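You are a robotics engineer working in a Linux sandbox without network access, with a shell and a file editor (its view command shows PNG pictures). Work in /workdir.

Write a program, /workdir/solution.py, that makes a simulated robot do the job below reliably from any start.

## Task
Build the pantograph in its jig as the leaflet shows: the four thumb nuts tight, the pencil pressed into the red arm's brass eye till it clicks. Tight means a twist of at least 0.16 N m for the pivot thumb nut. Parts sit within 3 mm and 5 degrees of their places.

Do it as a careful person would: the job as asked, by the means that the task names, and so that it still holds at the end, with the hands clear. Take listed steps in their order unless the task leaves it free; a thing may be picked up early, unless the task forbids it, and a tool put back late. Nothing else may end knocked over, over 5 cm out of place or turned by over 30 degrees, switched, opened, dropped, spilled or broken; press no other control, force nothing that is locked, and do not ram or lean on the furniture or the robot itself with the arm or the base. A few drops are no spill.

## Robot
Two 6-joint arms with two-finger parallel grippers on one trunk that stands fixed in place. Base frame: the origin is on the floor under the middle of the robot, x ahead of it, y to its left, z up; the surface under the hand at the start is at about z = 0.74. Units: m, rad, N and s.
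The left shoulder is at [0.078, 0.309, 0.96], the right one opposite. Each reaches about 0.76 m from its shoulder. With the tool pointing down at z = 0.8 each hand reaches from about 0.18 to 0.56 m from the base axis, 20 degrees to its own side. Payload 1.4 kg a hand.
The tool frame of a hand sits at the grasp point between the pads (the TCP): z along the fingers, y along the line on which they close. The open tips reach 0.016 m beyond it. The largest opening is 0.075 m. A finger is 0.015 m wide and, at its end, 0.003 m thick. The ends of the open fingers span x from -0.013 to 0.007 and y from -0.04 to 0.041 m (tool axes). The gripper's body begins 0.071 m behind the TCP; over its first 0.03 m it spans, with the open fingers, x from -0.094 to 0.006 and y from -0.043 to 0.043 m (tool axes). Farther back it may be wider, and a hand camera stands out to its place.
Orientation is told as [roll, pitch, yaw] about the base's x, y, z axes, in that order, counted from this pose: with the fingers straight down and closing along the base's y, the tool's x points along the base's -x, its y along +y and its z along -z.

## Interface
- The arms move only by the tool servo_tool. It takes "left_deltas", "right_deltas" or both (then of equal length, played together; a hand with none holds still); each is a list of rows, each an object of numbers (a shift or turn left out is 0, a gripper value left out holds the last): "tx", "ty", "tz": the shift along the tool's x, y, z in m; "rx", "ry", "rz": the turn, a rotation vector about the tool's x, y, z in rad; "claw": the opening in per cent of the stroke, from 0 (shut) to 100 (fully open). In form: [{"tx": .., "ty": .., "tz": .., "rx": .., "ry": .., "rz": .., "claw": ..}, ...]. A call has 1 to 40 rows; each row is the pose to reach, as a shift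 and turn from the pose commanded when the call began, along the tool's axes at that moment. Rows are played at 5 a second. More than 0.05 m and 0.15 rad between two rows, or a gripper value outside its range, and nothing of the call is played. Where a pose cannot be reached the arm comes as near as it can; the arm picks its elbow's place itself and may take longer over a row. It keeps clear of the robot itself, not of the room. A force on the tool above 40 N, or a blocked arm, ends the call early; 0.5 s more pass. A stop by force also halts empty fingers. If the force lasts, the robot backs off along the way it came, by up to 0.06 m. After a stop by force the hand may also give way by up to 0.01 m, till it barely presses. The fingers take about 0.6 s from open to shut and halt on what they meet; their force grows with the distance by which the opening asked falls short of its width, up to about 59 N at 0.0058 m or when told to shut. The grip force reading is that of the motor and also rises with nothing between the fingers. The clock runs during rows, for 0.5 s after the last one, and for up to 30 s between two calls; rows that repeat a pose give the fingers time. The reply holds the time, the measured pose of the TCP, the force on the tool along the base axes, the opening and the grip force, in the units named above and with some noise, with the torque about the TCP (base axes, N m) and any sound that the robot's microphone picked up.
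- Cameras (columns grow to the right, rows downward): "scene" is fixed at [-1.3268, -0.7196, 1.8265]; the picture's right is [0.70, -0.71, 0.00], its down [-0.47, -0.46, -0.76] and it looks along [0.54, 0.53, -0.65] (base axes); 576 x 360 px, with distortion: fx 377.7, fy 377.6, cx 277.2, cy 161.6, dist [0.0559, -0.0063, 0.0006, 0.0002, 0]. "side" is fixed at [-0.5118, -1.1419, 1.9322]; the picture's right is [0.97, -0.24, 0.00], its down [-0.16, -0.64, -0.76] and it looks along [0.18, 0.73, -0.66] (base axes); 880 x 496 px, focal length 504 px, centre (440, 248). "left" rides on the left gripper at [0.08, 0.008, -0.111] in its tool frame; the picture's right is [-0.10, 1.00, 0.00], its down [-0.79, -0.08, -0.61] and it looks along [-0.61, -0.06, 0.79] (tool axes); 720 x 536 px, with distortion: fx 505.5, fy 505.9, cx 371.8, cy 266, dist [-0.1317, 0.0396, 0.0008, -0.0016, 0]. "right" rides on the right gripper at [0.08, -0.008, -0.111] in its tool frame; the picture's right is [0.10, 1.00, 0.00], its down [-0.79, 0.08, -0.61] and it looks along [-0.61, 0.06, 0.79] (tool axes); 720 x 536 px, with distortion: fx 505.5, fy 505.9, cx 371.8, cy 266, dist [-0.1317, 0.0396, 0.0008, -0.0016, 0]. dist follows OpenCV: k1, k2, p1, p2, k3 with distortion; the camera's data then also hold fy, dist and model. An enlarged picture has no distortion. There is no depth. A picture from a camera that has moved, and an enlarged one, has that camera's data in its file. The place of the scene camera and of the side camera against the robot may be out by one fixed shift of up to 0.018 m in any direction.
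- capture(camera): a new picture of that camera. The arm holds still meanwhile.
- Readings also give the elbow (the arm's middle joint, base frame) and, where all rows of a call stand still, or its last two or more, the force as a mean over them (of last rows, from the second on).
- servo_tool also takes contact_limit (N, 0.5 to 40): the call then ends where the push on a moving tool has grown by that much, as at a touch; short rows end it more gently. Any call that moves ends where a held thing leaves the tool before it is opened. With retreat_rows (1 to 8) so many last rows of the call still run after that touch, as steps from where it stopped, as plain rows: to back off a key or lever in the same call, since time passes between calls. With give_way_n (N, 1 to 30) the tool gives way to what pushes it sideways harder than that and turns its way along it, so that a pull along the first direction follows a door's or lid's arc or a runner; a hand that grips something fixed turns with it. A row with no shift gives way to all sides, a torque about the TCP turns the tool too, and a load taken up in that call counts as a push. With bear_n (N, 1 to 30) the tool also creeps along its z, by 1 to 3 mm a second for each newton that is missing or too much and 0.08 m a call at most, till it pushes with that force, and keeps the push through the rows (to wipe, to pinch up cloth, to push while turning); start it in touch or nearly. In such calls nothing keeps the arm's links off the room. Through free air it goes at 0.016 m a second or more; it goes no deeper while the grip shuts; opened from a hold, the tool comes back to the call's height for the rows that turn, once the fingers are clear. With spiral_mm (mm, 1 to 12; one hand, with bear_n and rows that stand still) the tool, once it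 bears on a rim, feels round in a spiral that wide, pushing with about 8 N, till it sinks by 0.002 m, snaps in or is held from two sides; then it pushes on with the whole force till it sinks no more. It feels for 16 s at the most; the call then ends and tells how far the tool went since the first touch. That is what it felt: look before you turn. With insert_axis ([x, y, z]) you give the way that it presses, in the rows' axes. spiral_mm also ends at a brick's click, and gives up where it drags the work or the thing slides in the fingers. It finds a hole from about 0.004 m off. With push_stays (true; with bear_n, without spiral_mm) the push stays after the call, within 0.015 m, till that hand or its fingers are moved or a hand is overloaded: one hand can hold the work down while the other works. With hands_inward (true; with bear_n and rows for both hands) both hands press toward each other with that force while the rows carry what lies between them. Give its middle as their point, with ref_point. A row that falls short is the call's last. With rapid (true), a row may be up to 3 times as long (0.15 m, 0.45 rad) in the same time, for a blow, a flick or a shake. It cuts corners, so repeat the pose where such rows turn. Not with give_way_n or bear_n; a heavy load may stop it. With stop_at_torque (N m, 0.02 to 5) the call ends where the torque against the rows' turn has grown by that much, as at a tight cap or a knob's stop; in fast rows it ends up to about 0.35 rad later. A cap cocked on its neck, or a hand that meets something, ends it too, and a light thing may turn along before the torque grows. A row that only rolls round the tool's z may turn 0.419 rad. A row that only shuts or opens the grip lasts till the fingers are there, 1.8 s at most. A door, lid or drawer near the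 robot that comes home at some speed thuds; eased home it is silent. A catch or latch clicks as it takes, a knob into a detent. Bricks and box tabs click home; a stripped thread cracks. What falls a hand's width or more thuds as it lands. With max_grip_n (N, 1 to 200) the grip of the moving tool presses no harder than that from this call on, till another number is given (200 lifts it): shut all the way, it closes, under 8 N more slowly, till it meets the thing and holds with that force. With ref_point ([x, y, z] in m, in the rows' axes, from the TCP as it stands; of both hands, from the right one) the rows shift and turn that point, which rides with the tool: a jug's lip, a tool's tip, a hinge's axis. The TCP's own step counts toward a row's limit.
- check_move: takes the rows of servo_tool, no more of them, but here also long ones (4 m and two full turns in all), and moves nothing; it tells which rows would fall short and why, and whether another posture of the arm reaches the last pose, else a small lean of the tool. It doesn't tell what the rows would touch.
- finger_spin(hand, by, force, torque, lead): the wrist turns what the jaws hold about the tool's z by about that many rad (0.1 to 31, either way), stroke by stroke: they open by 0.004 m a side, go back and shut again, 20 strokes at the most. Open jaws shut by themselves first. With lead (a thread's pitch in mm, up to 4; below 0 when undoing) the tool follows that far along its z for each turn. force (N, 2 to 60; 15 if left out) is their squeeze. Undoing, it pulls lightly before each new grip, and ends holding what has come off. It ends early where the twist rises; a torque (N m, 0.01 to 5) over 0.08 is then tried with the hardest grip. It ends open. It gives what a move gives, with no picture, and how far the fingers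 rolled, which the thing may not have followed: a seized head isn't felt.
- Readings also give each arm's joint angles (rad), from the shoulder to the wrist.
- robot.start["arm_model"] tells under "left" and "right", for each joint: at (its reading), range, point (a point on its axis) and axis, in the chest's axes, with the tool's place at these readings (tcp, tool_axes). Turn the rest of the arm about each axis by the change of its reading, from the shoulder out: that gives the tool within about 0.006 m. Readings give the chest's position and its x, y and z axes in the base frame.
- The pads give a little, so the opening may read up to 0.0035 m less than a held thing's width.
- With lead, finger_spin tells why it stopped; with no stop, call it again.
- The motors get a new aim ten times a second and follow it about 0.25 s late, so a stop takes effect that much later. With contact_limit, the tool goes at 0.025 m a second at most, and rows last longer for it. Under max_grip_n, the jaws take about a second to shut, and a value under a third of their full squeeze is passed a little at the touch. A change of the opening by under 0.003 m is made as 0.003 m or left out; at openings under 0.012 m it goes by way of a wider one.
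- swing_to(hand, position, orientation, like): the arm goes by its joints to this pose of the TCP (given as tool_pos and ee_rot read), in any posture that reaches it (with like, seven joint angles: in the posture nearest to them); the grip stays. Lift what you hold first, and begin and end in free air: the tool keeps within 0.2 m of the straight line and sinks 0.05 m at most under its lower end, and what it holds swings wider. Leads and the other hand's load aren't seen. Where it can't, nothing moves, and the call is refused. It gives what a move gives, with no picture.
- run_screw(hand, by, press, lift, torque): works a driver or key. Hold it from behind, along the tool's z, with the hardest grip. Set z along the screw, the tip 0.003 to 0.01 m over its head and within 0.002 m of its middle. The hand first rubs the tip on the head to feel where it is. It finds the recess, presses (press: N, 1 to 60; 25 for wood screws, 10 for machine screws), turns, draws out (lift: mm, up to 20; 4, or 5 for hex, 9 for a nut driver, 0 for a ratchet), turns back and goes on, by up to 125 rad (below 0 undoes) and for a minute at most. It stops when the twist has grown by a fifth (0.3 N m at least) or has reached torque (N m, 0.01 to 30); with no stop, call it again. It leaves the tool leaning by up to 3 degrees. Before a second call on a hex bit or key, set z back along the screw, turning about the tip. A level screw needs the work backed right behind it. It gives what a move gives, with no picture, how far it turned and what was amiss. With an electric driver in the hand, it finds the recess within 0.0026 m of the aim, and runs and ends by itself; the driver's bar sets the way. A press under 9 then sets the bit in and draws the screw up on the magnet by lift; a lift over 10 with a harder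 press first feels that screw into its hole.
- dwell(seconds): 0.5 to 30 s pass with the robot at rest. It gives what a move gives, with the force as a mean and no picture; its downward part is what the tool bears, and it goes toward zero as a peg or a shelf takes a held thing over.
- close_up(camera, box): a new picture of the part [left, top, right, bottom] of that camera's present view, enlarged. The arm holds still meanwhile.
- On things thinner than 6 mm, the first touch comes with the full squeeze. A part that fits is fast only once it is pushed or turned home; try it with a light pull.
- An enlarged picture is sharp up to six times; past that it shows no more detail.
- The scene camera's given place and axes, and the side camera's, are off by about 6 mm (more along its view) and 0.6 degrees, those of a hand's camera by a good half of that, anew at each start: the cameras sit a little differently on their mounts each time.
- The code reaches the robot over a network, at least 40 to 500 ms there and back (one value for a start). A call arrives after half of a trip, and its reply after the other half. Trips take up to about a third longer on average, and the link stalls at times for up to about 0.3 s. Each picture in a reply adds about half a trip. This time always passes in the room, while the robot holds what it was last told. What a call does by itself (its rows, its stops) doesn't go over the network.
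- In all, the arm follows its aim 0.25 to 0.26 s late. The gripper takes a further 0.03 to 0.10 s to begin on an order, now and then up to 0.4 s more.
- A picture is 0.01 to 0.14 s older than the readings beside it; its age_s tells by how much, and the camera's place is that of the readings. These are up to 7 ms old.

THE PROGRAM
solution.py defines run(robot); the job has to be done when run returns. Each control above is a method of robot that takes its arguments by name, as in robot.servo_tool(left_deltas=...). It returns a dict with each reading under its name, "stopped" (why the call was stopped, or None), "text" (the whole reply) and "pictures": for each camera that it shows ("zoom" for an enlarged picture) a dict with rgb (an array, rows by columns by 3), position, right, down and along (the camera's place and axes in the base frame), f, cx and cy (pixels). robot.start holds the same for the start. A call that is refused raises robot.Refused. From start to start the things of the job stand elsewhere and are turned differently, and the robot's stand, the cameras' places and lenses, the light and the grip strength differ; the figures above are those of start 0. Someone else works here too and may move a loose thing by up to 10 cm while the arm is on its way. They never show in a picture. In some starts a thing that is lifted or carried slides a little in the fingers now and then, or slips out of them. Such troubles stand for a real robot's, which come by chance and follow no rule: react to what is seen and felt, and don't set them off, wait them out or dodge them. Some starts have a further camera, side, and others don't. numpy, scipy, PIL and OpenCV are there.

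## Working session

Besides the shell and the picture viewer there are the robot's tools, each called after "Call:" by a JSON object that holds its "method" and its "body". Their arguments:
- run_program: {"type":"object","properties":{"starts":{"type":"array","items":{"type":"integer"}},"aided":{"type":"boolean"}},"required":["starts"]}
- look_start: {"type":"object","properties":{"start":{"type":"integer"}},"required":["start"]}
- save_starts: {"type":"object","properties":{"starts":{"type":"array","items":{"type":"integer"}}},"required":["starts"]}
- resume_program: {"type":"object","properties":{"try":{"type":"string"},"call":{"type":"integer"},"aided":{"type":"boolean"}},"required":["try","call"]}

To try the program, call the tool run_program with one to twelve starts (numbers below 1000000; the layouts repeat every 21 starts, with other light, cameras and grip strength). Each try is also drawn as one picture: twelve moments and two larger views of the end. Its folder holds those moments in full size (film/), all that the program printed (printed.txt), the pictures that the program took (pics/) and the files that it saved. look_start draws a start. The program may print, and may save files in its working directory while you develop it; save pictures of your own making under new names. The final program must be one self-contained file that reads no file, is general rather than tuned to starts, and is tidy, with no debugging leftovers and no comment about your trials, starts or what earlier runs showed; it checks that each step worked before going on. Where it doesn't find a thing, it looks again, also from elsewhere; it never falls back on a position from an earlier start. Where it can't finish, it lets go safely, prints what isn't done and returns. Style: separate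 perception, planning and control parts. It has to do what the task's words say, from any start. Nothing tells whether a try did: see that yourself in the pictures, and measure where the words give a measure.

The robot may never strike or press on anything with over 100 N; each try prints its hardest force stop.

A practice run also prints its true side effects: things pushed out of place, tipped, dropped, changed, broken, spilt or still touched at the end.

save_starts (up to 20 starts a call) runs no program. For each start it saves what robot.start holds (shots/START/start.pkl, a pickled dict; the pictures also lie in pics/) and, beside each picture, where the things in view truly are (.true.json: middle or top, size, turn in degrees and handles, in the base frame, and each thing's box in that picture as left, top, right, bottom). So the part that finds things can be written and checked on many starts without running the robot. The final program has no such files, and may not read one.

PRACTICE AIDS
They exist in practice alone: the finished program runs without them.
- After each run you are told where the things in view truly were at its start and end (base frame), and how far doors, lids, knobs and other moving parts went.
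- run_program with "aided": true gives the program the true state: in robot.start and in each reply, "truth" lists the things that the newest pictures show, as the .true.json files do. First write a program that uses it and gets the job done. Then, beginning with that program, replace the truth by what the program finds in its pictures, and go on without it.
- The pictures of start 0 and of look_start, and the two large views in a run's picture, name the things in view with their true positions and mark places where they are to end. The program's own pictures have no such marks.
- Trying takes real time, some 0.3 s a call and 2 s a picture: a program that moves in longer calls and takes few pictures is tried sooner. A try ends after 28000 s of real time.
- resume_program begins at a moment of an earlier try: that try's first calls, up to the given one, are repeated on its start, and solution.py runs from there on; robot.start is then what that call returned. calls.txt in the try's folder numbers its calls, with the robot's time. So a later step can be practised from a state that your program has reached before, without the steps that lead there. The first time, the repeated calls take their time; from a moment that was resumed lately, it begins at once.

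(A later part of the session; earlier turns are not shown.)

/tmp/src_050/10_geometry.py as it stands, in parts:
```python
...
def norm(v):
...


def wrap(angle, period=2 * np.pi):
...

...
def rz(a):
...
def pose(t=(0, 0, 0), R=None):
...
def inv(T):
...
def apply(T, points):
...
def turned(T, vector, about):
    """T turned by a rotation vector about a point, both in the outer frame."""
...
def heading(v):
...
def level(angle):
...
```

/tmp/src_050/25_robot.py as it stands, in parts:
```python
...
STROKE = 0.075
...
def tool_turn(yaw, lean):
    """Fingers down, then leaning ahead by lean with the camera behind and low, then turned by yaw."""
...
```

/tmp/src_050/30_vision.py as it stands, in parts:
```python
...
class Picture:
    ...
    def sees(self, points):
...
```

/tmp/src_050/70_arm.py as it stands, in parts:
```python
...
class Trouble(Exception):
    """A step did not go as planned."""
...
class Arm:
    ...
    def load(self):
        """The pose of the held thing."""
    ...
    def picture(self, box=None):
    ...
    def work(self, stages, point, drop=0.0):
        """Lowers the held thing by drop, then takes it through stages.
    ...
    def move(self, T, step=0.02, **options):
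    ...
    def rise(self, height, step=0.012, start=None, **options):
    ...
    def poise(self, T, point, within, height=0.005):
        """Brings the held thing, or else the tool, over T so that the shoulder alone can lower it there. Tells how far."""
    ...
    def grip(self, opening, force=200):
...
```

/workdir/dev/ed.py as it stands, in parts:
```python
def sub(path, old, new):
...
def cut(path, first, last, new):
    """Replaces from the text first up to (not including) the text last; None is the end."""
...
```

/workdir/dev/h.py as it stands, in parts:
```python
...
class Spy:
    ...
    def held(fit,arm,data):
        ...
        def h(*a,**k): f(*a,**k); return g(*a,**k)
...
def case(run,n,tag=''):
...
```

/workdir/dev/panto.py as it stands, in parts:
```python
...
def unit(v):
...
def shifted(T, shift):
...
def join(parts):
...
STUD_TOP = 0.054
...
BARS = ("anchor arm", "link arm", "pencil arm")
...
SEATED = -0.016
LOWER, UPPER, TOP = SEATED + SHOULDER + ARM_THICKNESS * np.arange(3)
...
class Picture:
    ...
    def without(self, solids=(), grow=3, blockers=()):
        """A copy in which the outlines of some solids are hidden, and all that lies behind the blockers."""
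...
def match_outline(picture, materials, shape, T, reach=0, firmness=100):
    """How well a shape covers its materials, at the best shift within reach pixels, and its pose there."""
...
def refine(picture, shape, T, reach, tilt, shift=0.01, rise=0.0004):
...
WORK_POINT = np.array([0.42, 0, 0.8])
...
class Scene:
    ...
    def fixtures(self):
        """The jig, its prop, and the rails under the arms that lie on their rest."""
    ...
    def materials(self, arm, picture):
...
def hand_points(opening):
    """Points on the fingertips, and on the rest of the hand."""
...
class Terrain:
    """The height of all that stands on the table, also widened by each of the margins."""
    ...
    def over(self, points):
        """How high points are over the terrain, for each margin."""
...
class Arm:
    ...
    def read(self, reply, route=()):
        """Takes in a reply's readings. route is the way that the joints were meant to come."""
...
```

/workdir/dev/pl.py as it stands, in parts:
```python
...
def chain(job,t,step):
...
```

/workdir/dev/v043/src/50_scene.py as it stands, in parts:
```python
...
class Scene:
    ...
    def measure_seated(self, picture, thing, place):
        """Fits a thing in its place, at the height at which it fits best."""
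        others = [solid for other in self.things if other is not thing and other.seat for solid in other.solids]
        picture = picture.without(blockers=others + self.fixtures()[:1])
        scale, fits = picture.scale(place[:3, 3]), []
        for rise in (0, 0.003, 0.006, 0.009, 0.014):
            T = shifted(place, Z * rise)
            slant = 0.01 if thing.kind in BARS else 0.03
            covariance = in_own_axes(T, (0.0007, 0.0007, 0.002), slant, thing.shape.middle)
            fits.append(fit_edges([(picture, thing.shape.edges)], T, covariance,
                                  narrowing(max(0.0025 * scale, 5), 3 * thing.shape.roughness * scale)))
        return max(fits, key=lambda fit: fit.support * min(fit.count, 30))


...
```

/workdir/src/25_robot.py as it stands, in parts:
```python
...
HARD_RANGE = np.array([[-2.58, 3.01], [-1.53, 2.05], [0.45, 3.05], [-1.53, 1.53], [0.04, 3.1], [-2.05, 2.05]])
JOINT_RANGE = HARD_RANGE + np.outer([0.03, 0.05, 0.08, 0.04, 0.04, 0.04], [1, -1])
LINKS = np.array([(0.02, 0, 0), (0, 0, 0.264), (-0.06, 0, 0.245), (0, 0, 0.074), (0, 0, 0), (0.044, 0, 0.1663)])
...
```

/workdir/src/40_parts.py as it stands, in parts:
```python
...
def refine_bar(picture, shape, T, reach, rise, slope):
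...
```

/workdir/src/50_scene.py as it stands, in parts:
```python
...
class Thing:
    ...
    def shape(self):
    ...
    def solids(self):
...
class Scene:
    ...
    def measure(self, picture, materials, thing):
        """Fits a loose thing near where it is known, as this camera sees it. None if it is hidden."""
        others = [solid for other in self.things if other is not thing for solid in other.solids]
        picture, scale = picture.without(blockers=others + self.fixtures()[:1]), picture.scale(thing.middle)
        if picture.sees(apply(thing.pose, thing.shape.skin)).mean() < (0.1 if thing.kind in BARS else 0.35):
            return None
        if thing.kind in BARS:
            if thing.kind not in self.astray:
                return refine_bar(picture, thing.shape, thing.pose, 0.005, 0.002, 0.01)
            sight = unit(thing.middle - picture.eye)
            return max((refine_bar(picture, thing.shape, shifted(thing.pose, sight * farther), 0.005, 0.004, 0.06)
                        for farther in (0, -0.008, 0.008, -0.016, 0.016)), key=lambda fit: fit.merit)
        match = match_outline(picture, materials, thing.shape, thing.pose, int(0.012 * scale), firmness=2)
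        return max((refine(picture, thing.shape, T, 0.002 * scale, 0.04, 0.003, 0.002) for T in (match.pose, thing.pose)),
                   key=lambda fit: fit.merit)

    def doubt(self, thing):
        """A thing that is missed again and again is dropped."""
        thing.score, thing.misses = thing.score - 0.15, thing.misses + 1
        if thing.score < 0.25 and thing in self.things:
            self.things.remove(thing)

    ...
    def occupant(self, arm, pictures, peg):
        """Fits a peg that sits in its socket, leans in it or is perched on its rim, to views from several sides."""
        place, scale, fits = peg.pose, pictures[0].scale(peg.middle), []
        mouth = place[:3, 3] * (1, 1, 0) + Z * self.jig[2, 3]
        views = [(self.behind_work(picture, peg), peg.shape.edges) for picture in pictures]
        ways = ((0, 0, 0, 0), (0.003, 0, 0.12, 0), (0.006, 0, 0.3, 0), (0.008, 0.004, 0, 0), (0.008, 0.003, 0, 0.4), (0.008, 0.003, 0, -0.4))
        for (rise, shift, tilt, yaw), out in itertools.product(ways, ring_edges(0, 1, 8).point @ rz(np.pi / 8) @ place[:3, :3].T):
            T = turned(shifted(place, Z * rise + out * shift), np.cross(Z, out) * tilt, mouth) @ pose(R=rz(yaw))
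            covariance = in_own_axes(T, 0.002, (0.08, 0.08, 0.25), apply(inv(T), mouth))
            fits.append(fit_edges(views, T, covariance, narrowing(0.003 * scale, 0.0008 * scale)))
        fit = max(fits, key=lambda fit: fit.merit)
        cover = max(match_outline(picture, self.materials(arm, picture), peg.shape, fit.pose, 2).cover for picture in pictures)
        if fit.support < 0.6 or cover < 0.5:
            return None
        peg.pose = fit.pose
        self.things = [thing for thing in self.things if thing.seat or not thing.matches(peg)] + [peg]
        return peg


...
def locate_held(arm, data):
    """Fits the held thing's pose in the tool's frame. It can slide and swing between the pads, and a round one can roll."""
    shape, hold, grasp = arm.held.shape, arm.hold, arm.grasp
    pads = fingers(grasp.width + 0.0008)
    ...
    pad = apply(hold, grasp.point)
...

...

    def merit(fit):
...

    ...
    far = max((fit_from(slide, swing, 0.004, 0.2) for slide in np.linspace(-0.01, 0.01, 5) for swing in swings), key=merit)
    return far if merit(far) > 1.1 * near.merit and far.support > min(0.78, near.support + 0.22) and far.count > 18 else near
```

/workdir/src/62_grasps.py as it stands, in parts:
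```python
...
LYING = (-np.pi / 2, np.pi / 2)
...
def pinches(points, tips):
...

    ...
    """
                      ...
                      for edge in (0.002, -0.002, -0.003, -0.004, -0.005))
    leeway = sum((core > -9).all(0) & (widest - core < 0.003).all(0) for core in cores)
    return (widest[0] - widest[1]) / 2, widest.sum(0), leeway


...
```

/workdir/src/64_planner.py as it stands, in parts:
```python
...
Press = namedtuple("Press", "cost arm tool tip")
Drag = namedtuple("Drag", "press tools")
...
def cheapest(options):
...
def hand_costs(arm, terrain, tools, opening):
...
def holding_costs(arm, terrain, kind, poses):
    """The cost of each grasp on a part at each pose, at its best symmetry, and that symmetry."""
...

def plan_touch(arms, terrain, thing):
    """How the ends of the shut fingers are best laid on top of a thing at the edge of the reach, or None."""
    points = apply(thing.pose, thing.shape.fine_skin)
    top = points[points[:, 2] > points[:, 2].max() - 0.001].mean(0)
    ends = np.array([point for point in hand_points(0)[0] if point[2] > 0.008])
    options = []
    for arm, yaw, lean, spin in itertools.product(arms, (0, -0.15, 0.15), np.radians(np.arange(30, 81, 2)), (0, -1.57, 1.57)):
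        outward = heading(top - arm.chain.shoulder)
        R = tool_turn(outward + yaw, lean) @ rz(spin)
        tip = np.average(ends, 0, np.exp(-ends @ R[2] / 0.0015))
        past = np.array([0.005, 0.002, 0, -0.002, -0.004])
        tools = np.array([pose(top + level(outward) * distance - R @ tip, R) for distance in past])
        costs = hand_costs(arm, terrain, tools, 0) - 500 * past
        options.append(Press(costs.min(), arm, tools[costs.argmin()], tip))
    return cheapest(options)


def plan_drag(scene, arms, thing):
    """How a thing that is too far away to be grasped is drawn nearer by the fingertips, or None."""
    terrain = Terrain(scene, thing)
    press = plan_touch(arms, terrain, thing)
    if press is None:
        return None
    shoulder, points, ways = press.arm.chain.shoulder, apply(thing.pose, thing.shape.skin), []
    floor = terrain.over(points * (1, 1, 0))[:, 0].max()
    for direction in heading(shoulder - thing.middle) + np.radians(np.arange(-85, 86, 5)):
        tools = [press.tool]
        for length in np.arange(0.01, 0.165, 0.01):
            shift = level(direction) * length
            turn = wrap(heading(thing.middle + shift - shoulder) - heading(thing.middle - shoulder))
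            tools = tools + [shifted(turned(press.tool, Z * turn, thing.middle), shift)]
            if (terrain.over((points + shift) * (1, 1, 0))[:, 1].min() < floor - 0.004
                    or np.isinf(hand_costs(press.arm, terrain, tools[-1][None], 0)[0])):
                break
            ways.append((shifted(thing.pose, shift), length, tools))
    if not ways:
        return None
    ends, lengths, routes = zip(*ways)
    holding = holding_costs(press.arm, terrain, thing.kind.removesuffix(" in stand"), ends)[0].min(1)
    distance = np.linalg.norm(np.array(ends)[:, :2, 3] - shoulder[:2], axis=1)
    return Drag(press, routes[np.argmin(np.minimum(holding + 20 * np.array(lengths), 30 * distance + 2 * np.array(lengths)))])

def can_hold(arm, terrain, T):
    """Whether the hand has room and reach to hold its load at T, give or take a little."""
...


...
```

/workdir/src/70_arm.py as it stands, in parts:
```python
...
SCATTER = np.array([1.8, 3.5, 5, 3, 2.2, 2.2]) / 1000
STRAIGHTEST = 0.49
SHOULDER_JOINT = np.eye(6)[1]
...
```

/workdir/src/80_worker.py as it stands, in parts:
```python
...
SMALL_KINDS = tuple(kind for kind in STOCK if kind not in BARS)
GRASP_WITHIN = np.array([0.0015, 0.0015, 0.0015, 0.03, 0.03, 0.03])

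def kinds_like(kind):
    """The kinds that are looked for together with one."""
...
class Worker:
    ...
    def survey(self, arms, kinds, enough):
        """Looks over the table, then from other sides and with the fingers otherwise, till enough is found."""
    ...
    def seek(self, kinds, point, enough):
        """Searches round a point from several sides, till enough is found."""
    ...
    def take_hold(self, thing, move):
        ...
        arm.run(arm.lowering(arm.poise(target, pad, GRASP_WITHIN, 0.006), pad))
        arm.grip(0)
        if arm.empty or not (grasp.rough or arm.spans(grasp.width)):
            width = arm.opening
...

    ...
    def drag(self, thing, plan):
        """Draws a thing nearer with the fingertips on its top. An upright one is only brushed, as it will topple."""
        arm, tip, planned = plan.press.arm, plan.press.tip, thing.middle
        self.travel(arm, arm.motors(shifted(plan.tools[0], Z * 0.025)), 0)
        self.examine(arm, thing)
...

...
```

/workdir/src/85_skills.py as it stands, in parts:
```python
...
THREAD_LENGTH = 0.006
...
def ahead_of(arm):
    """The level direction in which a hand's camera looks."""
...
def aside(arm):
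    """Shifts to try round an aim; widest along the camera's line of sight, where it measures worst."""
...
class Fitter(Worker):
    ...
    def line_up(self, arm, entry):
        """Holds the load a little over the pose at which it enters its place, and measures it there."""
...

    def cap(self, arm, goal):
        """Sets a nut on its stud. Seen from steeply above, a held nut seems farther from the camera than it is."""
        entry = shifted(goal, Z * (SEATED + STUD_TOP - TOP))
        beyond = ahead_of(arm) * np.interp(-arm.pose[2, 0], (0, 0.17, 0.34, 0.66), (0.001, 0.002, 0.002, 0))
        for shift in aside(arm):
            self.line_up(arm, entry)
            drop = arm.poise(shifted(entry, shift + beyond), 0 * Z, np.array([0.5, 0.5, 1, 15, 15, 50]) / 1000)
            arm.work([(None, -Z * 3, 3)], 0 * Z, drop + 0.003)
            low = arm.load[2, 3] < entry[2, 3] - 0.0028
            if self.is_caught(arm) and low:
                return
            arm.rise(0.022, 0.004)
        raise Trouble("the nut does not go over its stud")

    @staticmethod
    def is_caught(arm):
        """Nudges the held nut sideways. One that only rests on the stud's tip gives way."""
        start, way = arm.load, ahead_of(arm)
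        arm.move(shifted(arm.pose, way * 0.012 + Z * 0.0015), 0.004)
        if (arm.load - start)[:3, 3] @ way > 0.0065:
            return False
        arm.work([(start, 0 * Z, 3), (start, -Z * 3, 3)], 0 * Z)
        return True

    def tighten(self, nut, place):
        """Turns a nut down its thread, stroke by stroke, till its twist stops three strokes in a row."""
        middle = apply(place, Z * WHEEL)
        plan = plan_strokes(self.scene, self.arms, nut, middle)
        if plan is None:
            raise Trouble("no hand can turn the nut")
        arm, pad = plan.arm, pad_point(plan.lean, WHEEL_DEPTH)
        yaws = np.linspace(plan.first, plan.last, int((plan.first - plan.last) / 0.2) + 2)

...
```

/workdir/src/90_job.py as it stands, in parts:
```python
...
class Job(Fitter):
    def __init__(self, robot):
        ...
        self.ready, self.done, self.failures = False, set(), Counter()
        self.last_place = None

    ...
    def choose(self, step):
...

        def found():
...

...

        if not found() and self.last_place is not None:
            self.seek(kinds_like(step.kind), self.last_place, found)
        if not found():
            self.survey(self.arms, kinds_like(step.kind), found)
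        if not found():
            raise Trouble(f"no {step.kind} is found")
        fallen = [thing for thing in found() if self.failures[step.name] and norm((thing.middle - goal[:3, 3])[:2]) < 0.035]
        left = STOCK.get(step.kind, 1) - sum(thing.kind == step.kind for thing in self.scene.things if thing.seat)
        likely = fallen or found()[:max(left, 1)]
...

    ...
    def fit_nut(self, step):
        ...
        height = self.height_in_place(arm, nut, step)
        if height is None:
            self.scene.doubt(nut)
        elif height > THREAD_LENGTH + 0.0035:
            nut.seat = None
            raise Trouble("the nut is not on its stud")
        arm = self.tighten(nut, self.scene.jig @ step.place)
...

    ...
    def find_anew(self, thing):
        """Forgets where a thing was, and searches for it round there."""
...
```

View /workdir/m1.png

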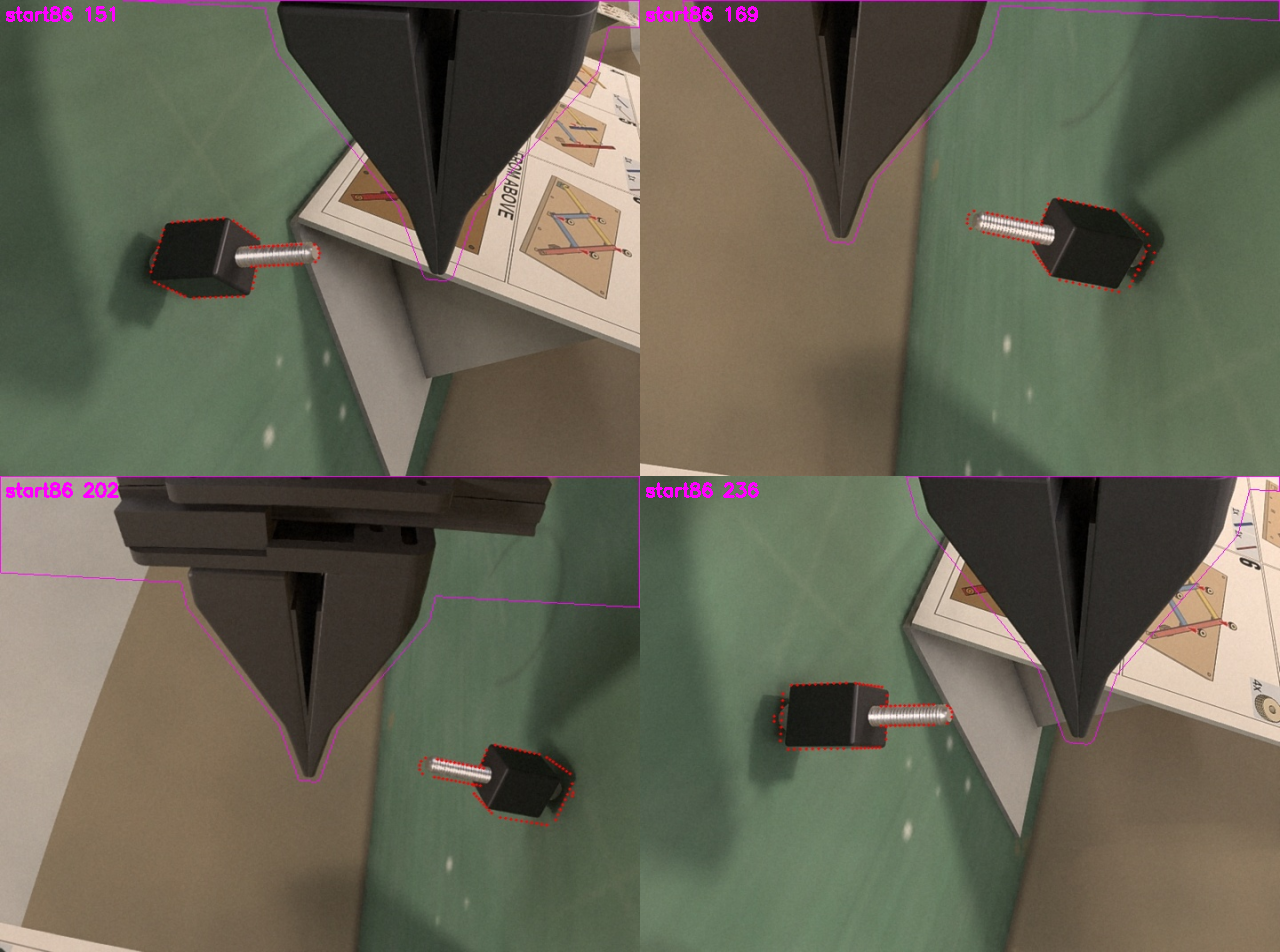

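```bash
cd /workdir && cat src/40_parts.py
```

```text
# ----------------------------------------------------------------------------
# Perception: finding loose things by their colours and outlines
# ----------------------------------------------------------------------------

# Limits on the logarithms of a pixel's light, red, blue (each over green) and cyan (blue over red),
# all against the table's. A material may have several sets of limits.
MATERIALS = {
    "black": ({"light": (-9, -0.25), "red": (0.09, 0.38), "blue": (-0.05, 0.4)},
              {"light": (-9, -0.62), "red": (0.01, 0.54), "blue": (-0.22, 0.4), "cyan": (-9, 0.08)}),
    "white": ({"light": (-0.4, 9), "red": (0.1, 0.37), "blue": (-0.04, 0.4)},),
    "steel": ({"light": (-0.6, 9), "red": (0.08, 0.38), "blue": (-0.05, 0.4)},),
    "teal": ({"light": (-9, 0.3), "cyan": (0.075, 0.7), "red": (-0.7, 0.05), "blue": (-0.06, 0.28)},
             {"light": (-0.5, 0.45), "cyan": (-0.03, 0.7), "red": (-0.1, 0.13), "blue": (0.07, 0.25)}),
    "blue": ({"red": (-0.9, 0.12), "blue": (0.28, 9)},),
    "red": ({"red": (0.6, 9), "blue": (-0.09, 0.4)},),
    "yellow": ({"light": (0, 9), "red": (0.08, 0.5), "blue": (-9, -0.24)},),
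    "gold": ({"red": (0.1, 1.0), "blue": (-9, -0.45)}, {"red": (0.08, 0.42), "blue": (-9, -0.27)}),
    "brown": ({"light": (-9, 0.2), "red": (0.47, 0.85), "blue": (-0.55, -0.08)},),
    "wood": ({"light": (-0.4, 9), "red": (0.15, 0.52), "blue": (-0.27, -0.04)},),
    "table": ({"light": (-0.7, 9), "red": (-0.08, 0.09), "blue": (-0.14, 0.09), "cyan": (-0.2, 0.1)},),
}
USUAL_TABLE = np.array([115, 148, 125])
Finding = namedtuple("Finding", "kind pose score")
Match = namedtuple("Match", "gain cover pose")


def table_colour(picture):
    colours = picture.smooth[::4, ::4][picture.hidden[::4, ::4] == 0]
    red, green, blue = colours.T
    table = colours[(green > 1.1 * red) & (green > 1.02 * blue) & (blue > 0.85 * red) & (green > 50)]
    return np.median(table, 0) if len(table) > 600 else None


class Materials(dict):
    """For each material, how well each pixel fits it: from 0 to 1, and 0 where hidden."""

    def __init__(self, picture, table):
        red, green, blue = np.log((picture.smooth + 4) / (table + 4)).astype(np.float32).transpose(2, 0, 1)
        glare = np.clip((picture.smooth[..., 1] - 215) / 40, 0, 1)
        self.channels = {"light": green, "red": red - green, "blue": (blue - green) * (1 + 0.7 * glare), "cyan": blue - red}
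        self.visible = (picture.hidden == 0).astype(np.float32)

    def __missing__(self, stuff):
        fits = [np.minimum.reduce([np.minimum(self.channels[name] - low, high - self.channels[name])
                                   / (0.25 if name == "light" else 0.06) for name, (low, high) in limits.items()])
                for limits in MATERIALS[stuff]]
        self[stuff] = np.clip(0.5 + np.maximum.reduce(fits), 0, 1) * self.visible
        return self[stuff]


def window(image, low, high):
    """A part of an image, with zeros beyond its border."""
    return cv2.warpAffine(image, np.array([[1.0, 0, -low[0]], [0, 1, -low[1]]]), tuple(map(int, high - low)),
                          flags=cv2.INTER_NEAREST)


def match_outline(picture, materials, shape, T, reach=0, firmness=100):
    """How well a shape covers its materials, at the best shift within reach pixels, and its pose there."""
    pieces = [(piece.stuff, piece.solid.at(T)) for piece in shape.pieces if piece.solid]
    middle = pieces[0][1].middle
    rim = int(np.clip(0.004 * picture.scale(middle), 3, 14))
    at = np.clip(picture.project(apply(T, shape.corners)), -300, 1000)
    low, high = at.min(0).astype(int) - rim - 1, at.max(0).astype(int) + rim + 2
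    labels = np.zeros((high - low)[::-1], np.uint8)
    stuffs = list(dict.fromkeys(stuff for stuff, _ in pieces))
    for stuff, solid in sorted(pieces, key=lambda piece: -norm(piece[1].middle - picture.eye)):
        outline = cv2.convexHull(((picture.project(solid.corners) - low) * 4).round().astype(np.int32))
        cv2.fillConvexPoly(labels, outline, 1 + stuffs.index(stuff), shift=2)
    gain = 0
    ground = np.maximum(*(window(materials[stuff], low - reach, high + reach) for stuff in ("table", "wood")))
    for label, stuff in enumerate(stuffs, 1):
        inside = (labels == label).astype(np.float32)
        around = cv2.dilate(inside, np.ones((2 * rim + 1, 2 * rim + 1), np.uint8)) * (labels == 0)
        image = window(materials[stuff], low - reach, high + reach)
        gain += (cv2.matchTemplate(image, inside - 0.4 * around, cv2.TM_CCORR)
                 - 0.5 * cv2.matchTemplate(ground * (1 - image), inside, cv2.TM_CCORR))
    _, best, _, place = cv2.minMaxLoc(gain)
    point = picture.nearest(picture.project(middle) + place - reach, middle, firmness)
    return Match(best, best / (1 + np.count_nonzero(labels)), shifted(T, point - middle))


def surrounded(picture, materials, centre, radius, stuff):
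    """The share of a material on a visible circle of pixels."""
    pixels = centre + radius * ring_edges(0, 1, 48).point[:, :2]
    shown = picture.shows(pixels)
    return picture.sample(materials[stuff], pixels)[shown].sum() / max(shown.sum(), 20)


@functools.cache
def resting_poses(kind, astray):
    """The ways in which a thing may rest on a floor at z = 0, with its main piece over the origin."""
    steps = np.arange(24) * np.pi / 12
    turns = [rz(a) for a in steps[:{"thumb nut": 1, "pencil": 0, "post holder": 12}.get(kind, 6)]]
    tilts = {"pivot post": (1.57, 1.05), "tracer post": (1.57, 1.05), "anchor block": (1.57,), "pencil": (1.75, 1.35)}
    turns += [rz(a) @ ry(tilt) for a in steps for tilt in tilts.get(kind, ())]
    if kind == "thumb nut" and astray:
        turns += [ry(np.pi)] + [rz(a) @ ry(1.57) for a in steps]
    shape = SHAPES[kind]
    return [pose(-R @ shape.solids[0].middle * (1, 1, 0) - Z * (shape.corners @ R[2]).min(), R) for R in turns]


def in_own_axes(T, shift, turn, about):
    """The covariance of T's twist, from deviations in the base's axes at one of its points."""
    carry = adjoint(inv(T) @ pose(apply(T, about)))
    return carry @ spread(shift, turn) @ carry.T


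def refine(picture, shape, T, reach, tilt, shift=0.01, rise=0.0004):
    covariance = in_own_axes(T, (shift, shift, rise), (tilt, tilt, 0.2), shape.solids[0].middle)
    return fit_edges([(picture, shape.edges)], T, covariance, narrowing(reach, 3 * shape.roughness * picture.scale(T[:3, 3])))


def blobs(mask, thinnest=3):
    mask = cv2.morphologyEx(mask.astype(np.uint8), cv2.MORPH_OPEN, np.ones((thinnest, thinnest), np.uint8))
    count, labels, stats, centres = cv2.connectedComponentsWithStats(mask)
    return [(labels == k, stats[k], centres[k]) for k in np.argsort(-stats[:, 4])[:40] if k and stats[k, 4] > 40]


def rate(picture, materials, kind, fit):
    """How much a fitted pose explains, and how far it can be believed."""
    shape = SHAPES[kind]
    shown = picture.shows(picture.project(apply(fit.pose, shape.corners))).mean()
    rare = 0.3 < fit.pose[2, 2] < 0.9 or (kind == "anchor block" and fit.pose[2, 2] < 0.9)
    match = match_outline(picture, materials, shape, fit.pose, 1)
    return (match.gain * (0.5 + fit.support) * (0.85 if rare else 1),
            Finding(kind, fit.pose, min(0.5 * (match.cover + fit.support * shown), 0.25 + fit.support)))


def best_pose(picture, materials, kind, rests, pixel, floor, reach):
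    """Tries the ways of resting for a thing whose main piece shows near a pixel."""
    shape, matches = SHAPES[kind], []
    for rest in rests:
        point = picture.on_level(pixel, floor + apply(rest, shape.solids[0].middle)[2])[0]
        matches.append(match_outline(picture, materials, shape, shifted(rest, (*point[:2], floor)), reach))
    matches.sort(key=lambda match: -match.gain)
    if matches[0].cover < 0.3:
        return None
    tried = matches[:2]
    for upright in (1, 0, -1):
        tried += [m for m in matches[2:] if abs(m.pose[2, 2] - upright) < 0.3 and m.gain > 0.75 * matches[0].gain][:1]
    scale = picture.scale(matches[0].pose[:3, 3])
    fits = [refine(picture, shape, m.pose, max(3, 0.0025 * scale), 0.02 if abs(m.pose[2, 2]) > 0.9 else 0.08) for m in tried]
    return max((rate(picture, materials, kind, fit) for fit in fits), key=lambda rated: rated[0])[1]


def find_compact(picture, materials, kind, floor_at, known, astray):
    """Finds things of a kind that is about as long as wide. floor_at maps a pixel to the floor under it."""
    shape, found, seeds = SHAPES[kind], [], []
    main = shape.solids[0]
    explained = np.zeros_like(picture.hidden)
    for solid in known:
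        picture.paint(explained, solid.corners, 2)
    for thinnest in (3, 3, *(int(picture.f[0] / parts) | 1 for parts in (75, 46))):
        mask = (materials[shape.pieces[0].stuff] > 0.5) & (explained == 0)
        for _, (_, _, width, height, area), centre in blobs(mask, thinnest):
            floor, ground = floor_at(centre)
            size = picture.scale(picture.on_level(centre, floor)[0]) * main.radius
            if not 0.4 < area / size ** 2 < 9 or max(width, height) > 8 * size:
                continue
            ground = "brown" if kind == "pencil in stand" else ground
            if ground is None or surrounded(picture, materials, centre, max(width, height) / 2 + 0.3 * size, ground) < 0.2:
                continue
            if any(norm(centre - seed) < 0.25 * size for seed in seeds):
                continue
            seeds.append(centre)
            reach = int(max(0.5 * size, max(width, height) / 2 - 0.5 * size))
            finding = best_pose(picture, materials, kind, resting_poses(kind, astray), centre, floor, reach)
            if finding and finding.score > (0.62 if kind == "thumb nut" else 0.55):
                found.append(finding)
                picture.paint(explained, apply(finding.pose, shape.corners), 3)
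    return found


def guess_bar(picture, stuff, pixels, half, top):
    """The pose of a level arm with its top at a given height that covers some pixels, and the share of it that shows."""
    points = picture.on_level(pixels, top - 0.001)
    middle = np.median(points, 0)
    for _ in range(3):
        _, sizes, axes = np.linalg.svd(points - points.mean(0), full_matrices=False)
        aside = abs((points - middle) @ axes[1])
        points, middle = points[aside <= max(0.013, np.median(aside))], points.mean(0)
    length, width = sizes[:2] / np.sqrt(len(points))
    if length < 0.014 or not 0.003 < width < 0.009:
        return None
    axis = -axes[0] * np.sign(axes[0, 0])
    along = np.arange(-0.35, 0.35, 0.002)
    track = picture.project(middle + axis * along[:, None, None] + axes[1] * np.array([-0.0055, 0.0055])[:, None])
    dazzled = picture.colours(track).max((1, 2)) > 245
    profile = np.maximum(2 * picture.sample(stuff, track).max(1), dazzled) - 1
    profile *= picture.shows(track).all(1)
    apart = abs(along - along[:, None])
    score = (np.where(apart < half, 1, -1.0 * (apart < half + 0.02)) * profile).sum(1)
    best = score.argmax()
    if (score > score[best] - 1.5).sum() > 8 or score[best] < 22:
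        return None
    T = pose((middle + axis * along[best]) * (1, 1, 0) + Z * (top - ARM_THICKNESS), rz(heading(axis)))
    return T, score[best] * 0.001 / half


def refine_bar(picture, shape, T, reach, rise, slope):
    covariance = in_own_axes(T, (0.01, 0.01, rise), (0, 0, 0.2), shape.middle) + spread(0, (0.006 + 0.3 * slope, slope, 0))
    scale = picture.scale(T[:3, 3])
    return fit_edges([(picture, shape.edges)], T, covariance, narrowing(reach * scale, 3 * shape.roughness * scale))


def find_bars(picture, materials, kind, floor_under, astray):
    """Finds the arms of a kind. They lie on their rest; one that has gone astray may lie at any height and slope."""
    shape, found = SHAPES[kind], []
    stuff, half = materials[shape.pieces[0].stuff] * (picture.hidden == 0), shape.pieces[0].half[0]
    ways = [(REST_TOP, 0.0004, 0.01)] + [(TABLE + height, 0.004, 0.1) for height in np.arange(6 * astray) * 0.01]
    for mask, _, _ in blobs(stuff > 0.5)[:4]:
        options = []
        for bottom, rise, slope in ways:
            guess = guess_bar(picture, stuff, np.argwhere(mask)[::7, ::-1], half, bottom + ARM_THICKNESS)
            if guess is None:
                continue
            fit = refine_bar(picture, shape, guess[0], 0.003, rise, slope)
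            underside = apply(fit.pose, np.outer((-0.8, 0, 0.8), X * half))
            if fit.support - slope > 0.6 and all(point[2] > floor_under(point) - 0.003 for point in underside):
                options.append((fit.support - slope, fit, guess[1]))
        if options:
            _, fit, share = max(options, key=lambda option: option[0])
            T = fit.pose
            if kind == "pencil arm":
                ends = picture.project(apply(T, [[(x, y, ARM_THICKNESS) for y in (-0.006, 0.006)] for x in (PITCH, -PITCH)]))
                red = (2 * picture.sample(stuff, ends).mean(1) - 1) * picture.shows(ends).all(1)
                T = T @ pose(R=rz(np.pi * (red[0] > red[1] + 0.5)))
            found.append(Finding(kind, T, fit.support * min(1.0, 0.5 + 0.6 * share)))
    return found
```

```bash
cd /workdir && cat src/30_vision.py | sed -n 95,177p; cat dev/ed.py
```

```text
    def without(self, solids=(), grow=3, blockers=()):
        """A copy in which the outlines of some solids are hidden, and all that lies behind the blockers."""
        other = copy.copy(self)
        other.hidden, other.blockers = self.hidden.copy(), self.blockers + list(blockers)
        for solid in solids:
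            other.paint(other.hidden, solid.corners, grow)
        return other


def seek_edges(picture, edges, T, reach):
    """Looks across each model edge for the picture's edge, up to reach pixels away."""
    edges = some(edges, picture.sees(apply(T, edges.point)))
    placed = moved(edges, T)
    at = picture.project(placed.point)
    along = unit(picture.project(placed.point + placed.tangent * 1e-4) - at)
    normal = np.c_[-along[:, 1], along[:, 0]]
    inward = picture.project(placed.point + placed.inward * 1e-4) - at
    normal *= np.where((normal * inward).sum(1) < 0, -1, 1)[:, None]
    keep = picture.shows(at + 2 * normal) & picture.shows(at - 2 * normal)
    if not keep.any():
        return np.zeros((0, 3)), np.zeros((0, 2)), np.zeros((0, 2)), np.zeros(0)
    at, normal, along, colour = at[keep], normal[keep], along[keep], edges.colour[keep]
    steps = np.arange(-reach - 2, reach + 2.01, 0.5)
    track = at[:, None] + normal[:, None] * steps[:, None]
    values = sum(picture.colours(track + k * along[:, None]) for k in (-1, 0, 1)) / 3
    slope = np.gradient(values, 0.5, axis=1) / np.sqrt(values.mean(2, keepdims=True) + 10)
    strength = np.where(colour.any(1)[:, None], np.einsum("nsc,nc->ns", slope, colour), np.linalg.norm(slope, axis=2))
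    strength *= picture.shows(track, 0)
    peak = np.zeros(strength.shape, bool)
    peak[:, 2:-2] = (strength[:, 2:-2] >= strength[:, 1:-3]) & (strength[:, 2:-2] > strength[:, 3:-1])
    merit = np.sqrt(np.maximum(strength, 0)) * peak * np.exp(-0.6 * (steps / reach) ** 2)
    best, rows = merit.argmax(1), np.arange(len(at))
    top = strength[rows, best] * peak[rows, best]
    mass = np.maximum(strength - 0.6 * top[:, None], 0) * (abs(steps - steps[best, None]) <= 1.5)
    offset = (mass * steps).sum(1) / (mass.sum(1) + 1e-9)
    return edges.point[keep], at + normal * offset[:, None], normal, np.clip((top - 0.15) / 0.35, 0, 1)


def balanced_share(met, normals):
    """The share of edge points that are met. Those of a rare direction count more, as they alone fix a slide."""
    rarity = (normals @ np.linalg.inv(normals.T @ normals + 5 * np.eye(2)) * normals).sum(1)
    return float(np.average(met, weights=rarity))


def fit_edges(views, T, covariance, reaches, prior=None, noise=0.5, swell=0.0001):
    """Fits one pose to views: pairs of a picture and a model that maps the eye to its visible edges.

    All edges may seem to lie too far in or out together, by about swell.
    """
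    prior = T if prior is None else prior
    stiffness = np.linalg.inv(covariance)
    for reach in reaches:
        found = [seek_edges(picture, model(apply(inv(T), picture.eye)), T, reach) for picture, model in views]
        count = sum(len(f[0]) for f in found)
        if count < 6:
            return Fit(prior, np.zeros((6, 6)), 0.0, count)
        for tolerance in (0.6, 0.35, 0.25):
            rows, misses, weights, swellings = [], [], [], []
            for (picture, _), (points, pixels, normal, weight) in zip(views, found):
                at = picture.project(apply(T, points) + np.vstack([0 * X, T[:3, :3].T * 1e-5])[:, None])
                slope = ((at[1:] - at[0]) * normal).sum(2).T / 1e-5
                rows.append(np.c_[slope, np.cross(points, slope)])
                misses.append(((pixels - at[0]) * normal).sum(1))
                weights.append(weight)
                swellings.append(np.linalg.norm(slope, axis=1) * swell)
            J, miss, weight, swelling = map(np.concatenate, (rows, misses, weights, swellings))
            limit = max(reach * tolerance, 0.5)
            trust = weight / (1 + (miss / limit) ** 2) ** 2 / max(noise, reach / 4) ** 2
            shared = trust * swelling
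            weighted = J.T * trust - np.outer(J.T @ shared, shared) / (1 + shared @ swelling)
            information = weighted @ J
            step = np.linalg.solve(information + stiffness, weighted @ miss - stiffness @ to_twist(inv(prior) @ T))
            T = T @ from_twist(step)
    met = (weight > 0.3) & (abs(miss - J @ step) < max(1.0, reach / 2.2))
    return Fit(T, information, balanced_share(met, np.vstack([normal for _, _, normal, _ in found])), count)


def narrowing(first, last=2):
    """Search reaches from first down to last pixels."""
    last = float(np.clip(last, 2, 20))
    first = float(np.clip(first, last, 50))
    return [int(round(r)) for r in np.geomspace(first, last, 2 + int(np.log(first / last) / 0.45))]
def sub(path, old, new):
    path='/workdir/src/'+path; s=open(path).read()
    assert s.count(old)==1, (path, s.count(old), old)
    open(path,'w').write(s.replace(old,new))
def cut(path, first, last, new):
    """Replaces from the text first up to (not including) the text last; None is the end."""
    path='/workdir/src/'+path; s=open(path).read()
    assert s.count(first)==1, (path, s.count(first), first)
    a=s.index(first); b=len(s) if last is None else s.index(last,a+1)
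    open(path,'w').write(s[:a]+new+s[b:])
```

```bash
cd /workdir && cat > dev/md.py <<'EOF'
exec(open('/workdir/dev/h.py').read())
import re
for run in sorted(glob.glob('/workdir/runs/05[01]_start*')):
    name=os.path.basename(run)
    for l in open(run+'/printed.txt'):
        m=re.match(r'\[(\d+) \S+\s+measure (.*?) (0\.\d+) (\d+)',l)
        if not m or float(m.group(3))>0.66 or 'arm' in m.group(2): continue
        if name.endswith('88') and int(m.group(1))>800: continue
        try: c=case(name,int(m.group(1)),'measure')
        except IndexError: continue
        S,t,pic=c.scene,c.thing,c.pic; t.pose=c.T
        mat=S.materials(c.job.arms[0] if not c.job.arms[0].parked else c.job.arms[1],pic)
        others = [solid for other in S.things if other is not t for solid in other.solids]
        pic, scale = pic.without(blockers=others + S.fixtures()[:1]), pic.scale(t.middle)
        match = match_outline(pic, mat, t.shape, t.pose, int(0.012 * scale), firmness=2)
        sight=unit(t.middle-pic.eye)
        fits=[refine(pic,t.shape,shifted(match.pose,sight*d),0.002*scale,0.04,0.003,0.002) for d in (0,-0.016,-0.008,0.008,0.016,0.024)]
        print(name[-2:],m.group(1),m.group(2),m.group(3),'sin',round(-sight[2],2),' '.join(f'{f.support:.2f}/{(f.pose-t.pose)[:3,3]@sight*1000:+.0f}' for f in fits),flush=True)
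EOF
time python dev/md.py
```

```text
71 187 tracer post 0.59 sin 1.0 0.59/+1 0.63/-14 0.66/-8 0.58/+7 1.00/+15 0.00/+24
72 512 thumb nut 0.65 sin 0.68 0.65/+0 0.46/-16 0.64/-9 0.73/+3 0.53/+15 0.55/+25
73 205 tracer post 0.3 sin 0.98 0.30/+2 0.44/-15 0.35/-4 0.45/+10 0.77/+15 0.00/+26
76 483 anchor block 0.65 sin 0.98 0.65/+3 0.46/-15 0.36/-4 0.66/+8 0.49/+10 0.43/+23
76 518 tracer post 0.46 sin 0.74 0.46/-6 0.32/-23 0.28/-15 0.20/+4 0.46/+12 0.49/+18
76 554 tracer post 0.6 sin 0.98 0.53/-2 0.57/-14 0.70/-7 0.81/+6 1.00/+15 0.00/+24
76 587 tracer post 0.63 sin 0.98 0.63/+1 0.56/-16 0.78/-5 0.79/+6 1.00/+15 0.00/+24
77 182 pivot post 0.62 sin 0.61 0.62/+1 0.33/-12 0.62/-0 0.53/+5 0.35/+17 0.37/+24
77 205 pivot post 0.63 sin 1.0 0.63/-0 0.62/-12 0.82/-4 0.57/+7 0.72/+16 0.00/+24
77 231 anchor block 0.66 sin 0.3 0.66/+1 0.58/-8 0.50/-3 0.75/+2 0.67/+5 0.43/+22
77 282 tracer post 0.6 sin 0.99 0.41/+3 0.63/-15 0.63/-5 0.65/+9 1.00/+16 0.00/+24
78 180 tracer post 0.08 sin 0.99 0.03/-1 0.07/-17 0.05/-9 0.00/+7 0.00/+15 0.00/+23
81 928 thumb nut 0.53 sin 0.45 0.53/+7 0.44/-11 0.40/-1 0.52/+14 0.56/+24 0.59/+31
82 115 pivot post 0.39 sin 0.71 0.39/+0 0.27/-16 0.45/-6 0.44/+6 0.23/+15 0.27/+26
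82 130 pivot post 0.52 sin 0.52 0.52/-0 0.41/-16 0.59/-1 0.46/+5 0.35/+16 0.40/+24
82 155 pivot post 0.6 sin 0.99 0.60/-0 0.54/-15 0.58/-8 0.78/+3 0.95/+16 0.00/+24
86 106 pivot post 0.39 sin 0.28 0.39/+0 0.33/-14 0.39/-10 0.40/+9 0.25/+19 0.36/+25
86 169 pivot post 0.32 sin 0.53 0.32/+0 0.38/-16 0.39/-9 0.82/+12 0.75/+13 0.36/+23
86 202 pivot post 0.42 sin 0.5 0.42/-8 0.35/-24 0.27/-16 0.48/-3 0.63/+13 0.76/+14
86 236 pivot post 0.56 sin 0.57 0.56/+4 0.45/-18 0.51/-6 0.81/+11 0.84/+13 0.71/+19
87 191 tracer post 0.16 sin 0.98 0.16/-1 0.02/-18 0.04/-10 0.06/+6 0.00/+14 0.00/+22
90 68 pivot post 0.54 sin 0.29 0.33/+1 0.21/-12 0.25/-7 0.33/+12 0.33/+19 0.25/+27
91 186 tracer post 0.65 sin 0.96 0.65/+3 0.64/-18 0.67/-8 0.79/+8 0.55/+15 0.00/+24
92 173 anchor block 0.64 sin 0.87 0.28/+6 0.21/-13 0.24/-4 0.33/+9 0.26/+19 0.28/+28
real	0m4.544s
user	0m4.522s
sys	0m0.098s
```

```bash
cd /workdir && grep -n "Fit = \|class Fit\|def merit" -A3 src/30_vision.py | head -20; grep -n "def level\|def turned\|def between" -A4 src/10_geometry.py; cat > /tmp/e1.py <<'EOF'
import sys; sys.path.insert(0,'/workdir/dev')
from ed import *
# 1. cap
cut('85_skills.py','    def cap(self, arm, goal):','    def tighten(self','''    def cap(self, arm, goal):
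        """Sets a nut on its stud, and draws it to and fro there till it sinks.

        Seen from steeply above, a held nut seems farther from the camera than it is.
        """
        entry = shifted(goal, Z * (SEATED + STUD_TOP - TOP))
        beyond = ahead_of(arm) * np.interp(-arm.pose[2, 0], (0, 0.17, 0.34, 0.66), (0.001, 0.002, 0.002, 0))
        for shift in aside(arm):
            self.line_up(arm, entry)
            drop = arm.poise(shifted(entry, shift + beyond), 0 * Z, np.array([0.5, 0.5, 1, 15, 15, 50]) / 1000)
            arm.work([(None, -Z * 3, 3)], 0 * Z, drop + 0.003)
            landing = arm.load
            for distance in (0.007, -0.007):
                if arm.load[2, 3] > entry[2, 3] - 0.004:
                    arm.work([(None, -Z * 3, 1), (shifted(landing, ahead_of(arm) * distance), -Z * 3, 5)], 0 * Z)
            if self.is_caught(arm):
                return
            arm.rise(0.022, 0.004)
        raise Trouble("the nut does not go over its stud")

    @staticmethod
    def is_caught(arm):
        """Nudges the held nut both ways. One that rests on the stud's tip, or beside it, gives way."""
        start = arm.load
        for way in np.outer((1, -1), ahead_of(arm)):
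            arm.move(shifted(start, way * 0.012 + Z * 0.0015) @ inv(arm.hold), 0.004)
            if (arm.load - start)[:3, 3] @ way > 0.007:
                return False
        arm.work([(start, 0 * Z, 3), (start, -Z * 3, 3)], 0 * Z)
        return True

''')
# 2. depth of a held nut
sub('50_scene.py','''    return far if merit(far) > 1.1 * near.merit and far.support > min(0.78, near.support + 0.22) and far.count > 18 else near
''','''    fit = far if merit(far) > 1.1 * near.merit and far.support > min(0.78, near.support + 0.22) and far.count > 18 else near
    return with_old_depth(fit, hold, picture.eye) if arm.held.kind == "thumb nut" else fit


def with_old_depth(fit, old, eye):
    """Seen from its side, a nut shows too little of its rims to tell how far away it is."""
    sight = unit(old[:3, 3] - eye)
    share = np.interp(-sight @ old[:3, 2], (0.3, 0.5), (1, 0))
    return fit._replace(pose=shifted(fit.pose, -sight * share * ((fit.pose - old)[:3, 3] @ sight)))
''')
# 3. fallen nut
sub('90_job.py','''        if height is None:
            self.scene.doubt(nut)
        elif height > THREAD_LENGTH + 0.0035:
''','''        if height is None:
            self.find_anew(nut)
            raise Trouble("the nut is not seen on its stud")
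        if height > THREAD_LENGTH + 0.0035:
''')
sub('90_job.py','''        if not found() and self.last_place is not None:
            self.seek(kinds_like(step.kind), self.last_place, found)
        if not found():
            self.survey(self.arms, kinds_like(step.kind), found)
''','''        if not found():
            self.scene.astray.update([step.kind] if self.failures[step.name] else [])
            for point in (self.last_place, goal[:3, 3]):
                self.seek(kinds_like(step.kind), point, found)
            self.survey(self.arms, kinds_like(step.kind), found)
''')
sub('90_job.py','self.last_place = None','self.last_place = WORK_POINT')
# 4. elbow
sub('70_arm.py','STRAIGHTEST = 0.49','STRAIGHTEST = 0.54')
sub('25_robot.py','[0.03, 0.05, 0.08, 0.04, 0.04, 0.04]','[0.03, 0.05, 0.11, 0.04, 0.04, 0.04]')
# 5. pinch
sub('62_grasps.py','(widest - core < 0.003)','(widest - core < 0.001)')
sub('80_worker.py','''        arm.grip(0)
''','''        if grasp.rough:
            arm.grip(0, GENTLE_GRIP)
        arm.grip(0)
''')
sub('80_worker.py','''GRASP_WITHIN = np''','''GENTLE_GRIP = 8
GRASP_WITHIN = np''')
# 6. drag
cut('64_planner.py','def plan_touch(','def can_hold(','''def plan_touch(arms, terrain, thing):
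    """How a fingertip is best laid on top of a thing at the edge of the reach, or None.

    The open hand reaches farthest when it lies on its side and uses its lower finger.
    """
    points = apply(thing.pose, thing.shape.fine_skin)
    top = points[points[:, 2] > points[:, 2].max() - 0.001].mean(0)
    ends = np.array([point for point in hand_points(STROKE)[0] if point[2] > 0.008])
    past, options = np.array([0.005, 0.002, 0, -0.002, -0.004]), []
    for arm, yaw, lean, spin in itertools.product(arms, np.linspace(-0.3, 0.3, 7), np.radians(np.arange(30, 88, 3)), LYING):
        outward = heading(top - arm.chain.shoulder)
        R = tool_turn(outward + yaw, lean) @ rz(spin)
        tip = np.average(ends, 0, np.exp(-ends @ R[2] / 0.0015))
        tools = np.array([pose(top + level(outward) * distance - R @ tip, R) for distance in past])
        costs = hand_costs(arm, terrain, tools, STROKE) - 500 * past
        options.append(Press(costs.min(), arm, tools[costs.argmin()], tip))
    return cheapest(options)


def drag_step(press, terrain, tool, step):
    """The tool's pose after a step of a drag, or None. The hand keeps facing outward, and gets steeper as it comes in."""
    shoulder, tip = press.arm.chain.shoulder, apply(tool, press.tip)
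    outward = heading(tip + step - shoulder)
    tool = turned(tool, Z * wrap(outward - heading(tip - shoulder)), tip)
    tools = np.array([shifted(turned(tool, level(outward + np.pi / 2) * steeper, tip), step) for steeper in (0, 0.03, 0.06)])
    costs = hand_costs(press.arm, terrain, tools, STROKE)
    return tools[costs.argmin()] if np.isfinite(costs.min()) else None


def plan_drag(scene, arms, thing):
    """How a thing that is too far away to be grasped is drawn nearer by a fingertip, or None."""
    terrain = Terrain(scene, thing)
    press = plan_touch(arms, terrain, thing)
    if press is None:
        return None
    shoulder, points, ways = press.arm.chain.shoulder, apply(thing.pose, thing.shape.skin), []
    floor = terrain.over(points * (1, 1, 0))[:, 0].max()
    for direction in heading(shoulder - thing.middle) + np.radians(np.arange(-85, 86, 5)):
        tools = [press.tool]
        for length in np.arange(0.01, 0.165, 0.01):
            shift = level(direction) * length
            tools = tools + [drag_step(press, terrain, tools[-1], level(direction) * 0.01)]
            if tools[-1] is None or terrain.over((points + shift) * (1, 1, 0))[:, 1].min() < floor - 0.004:
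                break
            ways.append((shifted(thing.pose, shift), length, tools))
    if not ways:
        return None
    ends, lengths, routes = zip(*ways)
    holding = holding_costs(press.arm, terrain, thing.kind.removesuffix(" in stand"), ends)[0].min(1)
    distance = np.linalg.norm(np.array(ends)[:, :2, 3] - shoulder[:2], axis=1)
    return Drag(press, routes[np.argmin(np.minimum(holding + 20 * np.array(lengths), 30 * distance + 2 * np.array(lengths)))])


''')
sub('80_worker.py','''"""Draws a thing nearer with the fingertips on its top.''','''"""Draws a thing nearer with a fingertip on its top.''')
sub('80_worker.py','Z * 0.025)), 0)','Z * 0.025)), STROKE)')
# measure with other depths
cut('50_scene.py','''        picture, scale = picture.without(blockers=others + self.fixtures()[:1]), picture.scale(thing.middle)''','    def doubt(self, thing)','''        picture = picture.without(blockers=others + self.fixtures()[:1])
        if picture.sees(apply(thing.pose, thing.shape.skin)).mean() < (0.1 if thing.kind in BARS else 0.35):
            return None
        if thing.kind in BARS:
            return refit_bar(picture, thing.shape, thing.pose, thing.kind in self.astray)
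        return refit_compact(picture, materials, thing.shape, thing.pose)

''')
sub('40_parts.py','''def guess_bar(''','''def refit_compact(picture, materials, shape, T):
    """Fits a thing near where it is known. In a level view that fits poorly, it may be nearer or farther."""
    middle = apply(T, shape.solids[0].middle)
    scale, sight = picture.scale(middle), unit(middle - picture.eye)
    matched = match_outline(picture, materials, shape, T, int(0.012 * scale), firmness=2).pose
    near = best_fit(refine(picture, shape, guess, 0.002 * scale, 0.04, 0.003, 0.002) for guess in (matched, T))
    if near.support > 0.6 or sight[2] < -0.65:
        return near
    far = best_fit(refine(picture, shape, shifted(matched, sight * farther), 0.002 * scale, 0.04, 0.003, 0.002)
                   for farther in (-0.016, -0.008, 0.008, 0.016, 0.024))
    return far if far.support > 0.72 else near


def guess_bar(''')
sub('40_parts.py','''def find_bars(''','''def refit_bar(picture, shape, T, astray):
    """Fits an arm near where it is known. One that has gone astray may lie higher or lower, and slope."""
    if not astray:
        return refine_bar(picture, shape, T, 0.005, 0.002, 0.01)
    sight = unit(apply(T, shape.middle) - picture.eye)
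    return best_fit(refine_bar(picture, shape, shifted(T, sight * farther), 0.005, 0.004, 0.06)
                    for farther in (0, -0.008, 0.008, -0.016, 0.016))


def find_bars(''')
sub('30_vision.py','''def narrowing(''','''def best_fit(fits):
    return max(fits, key=lambda fit: fit.merit)


def narrowing(''')
sub('50_scene.py','fit = max(fits, key=lambda fit: fit.merit)','fit = best_fit(fits)')
EOF
python /tmp/e1.py && python dev/build.py && grep -n "fit.merit" src/*.py
```

```text
5:class Fit(namedtuple("Fit", "pose information support count")):
6-    @property
7:    def merit(self):
8-        return self.support * self.count ** 0.5
9-
10-
76:def turned(T, vector, about):
77-    """T turned by a rotation vector about a point, both in the outer frame."""
78-    R = rot(vector)
79-    return pose(about + R @ (T[:3, 3] - about), R @ T[:3, :3])
80-
--
82:def between(start, end, share):
83-    turn = rotvec(end[:3, :3] @ start[:3, :3].T)
84-    return pose(start[:3, 3] + (end - start)[:3, 3] * share, rot(turn * share) @ start[:3, :3])
85-
86-
--
110:def level(angle):
111-    return np.array([np.cos(angle), np.sin(angle), 0.0])
112-
113-
114-def angle_between(a, b):
src/30_vision.py:174:    return max(fits, key=lambda fit: fit.merit)
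src/50_scene.py:269:        return fit.merit * np.exp(-(norm(rotvec(fit.pose[:3, :3] @ hold[:3, :3].T)) / 0.6) ** 2)
```

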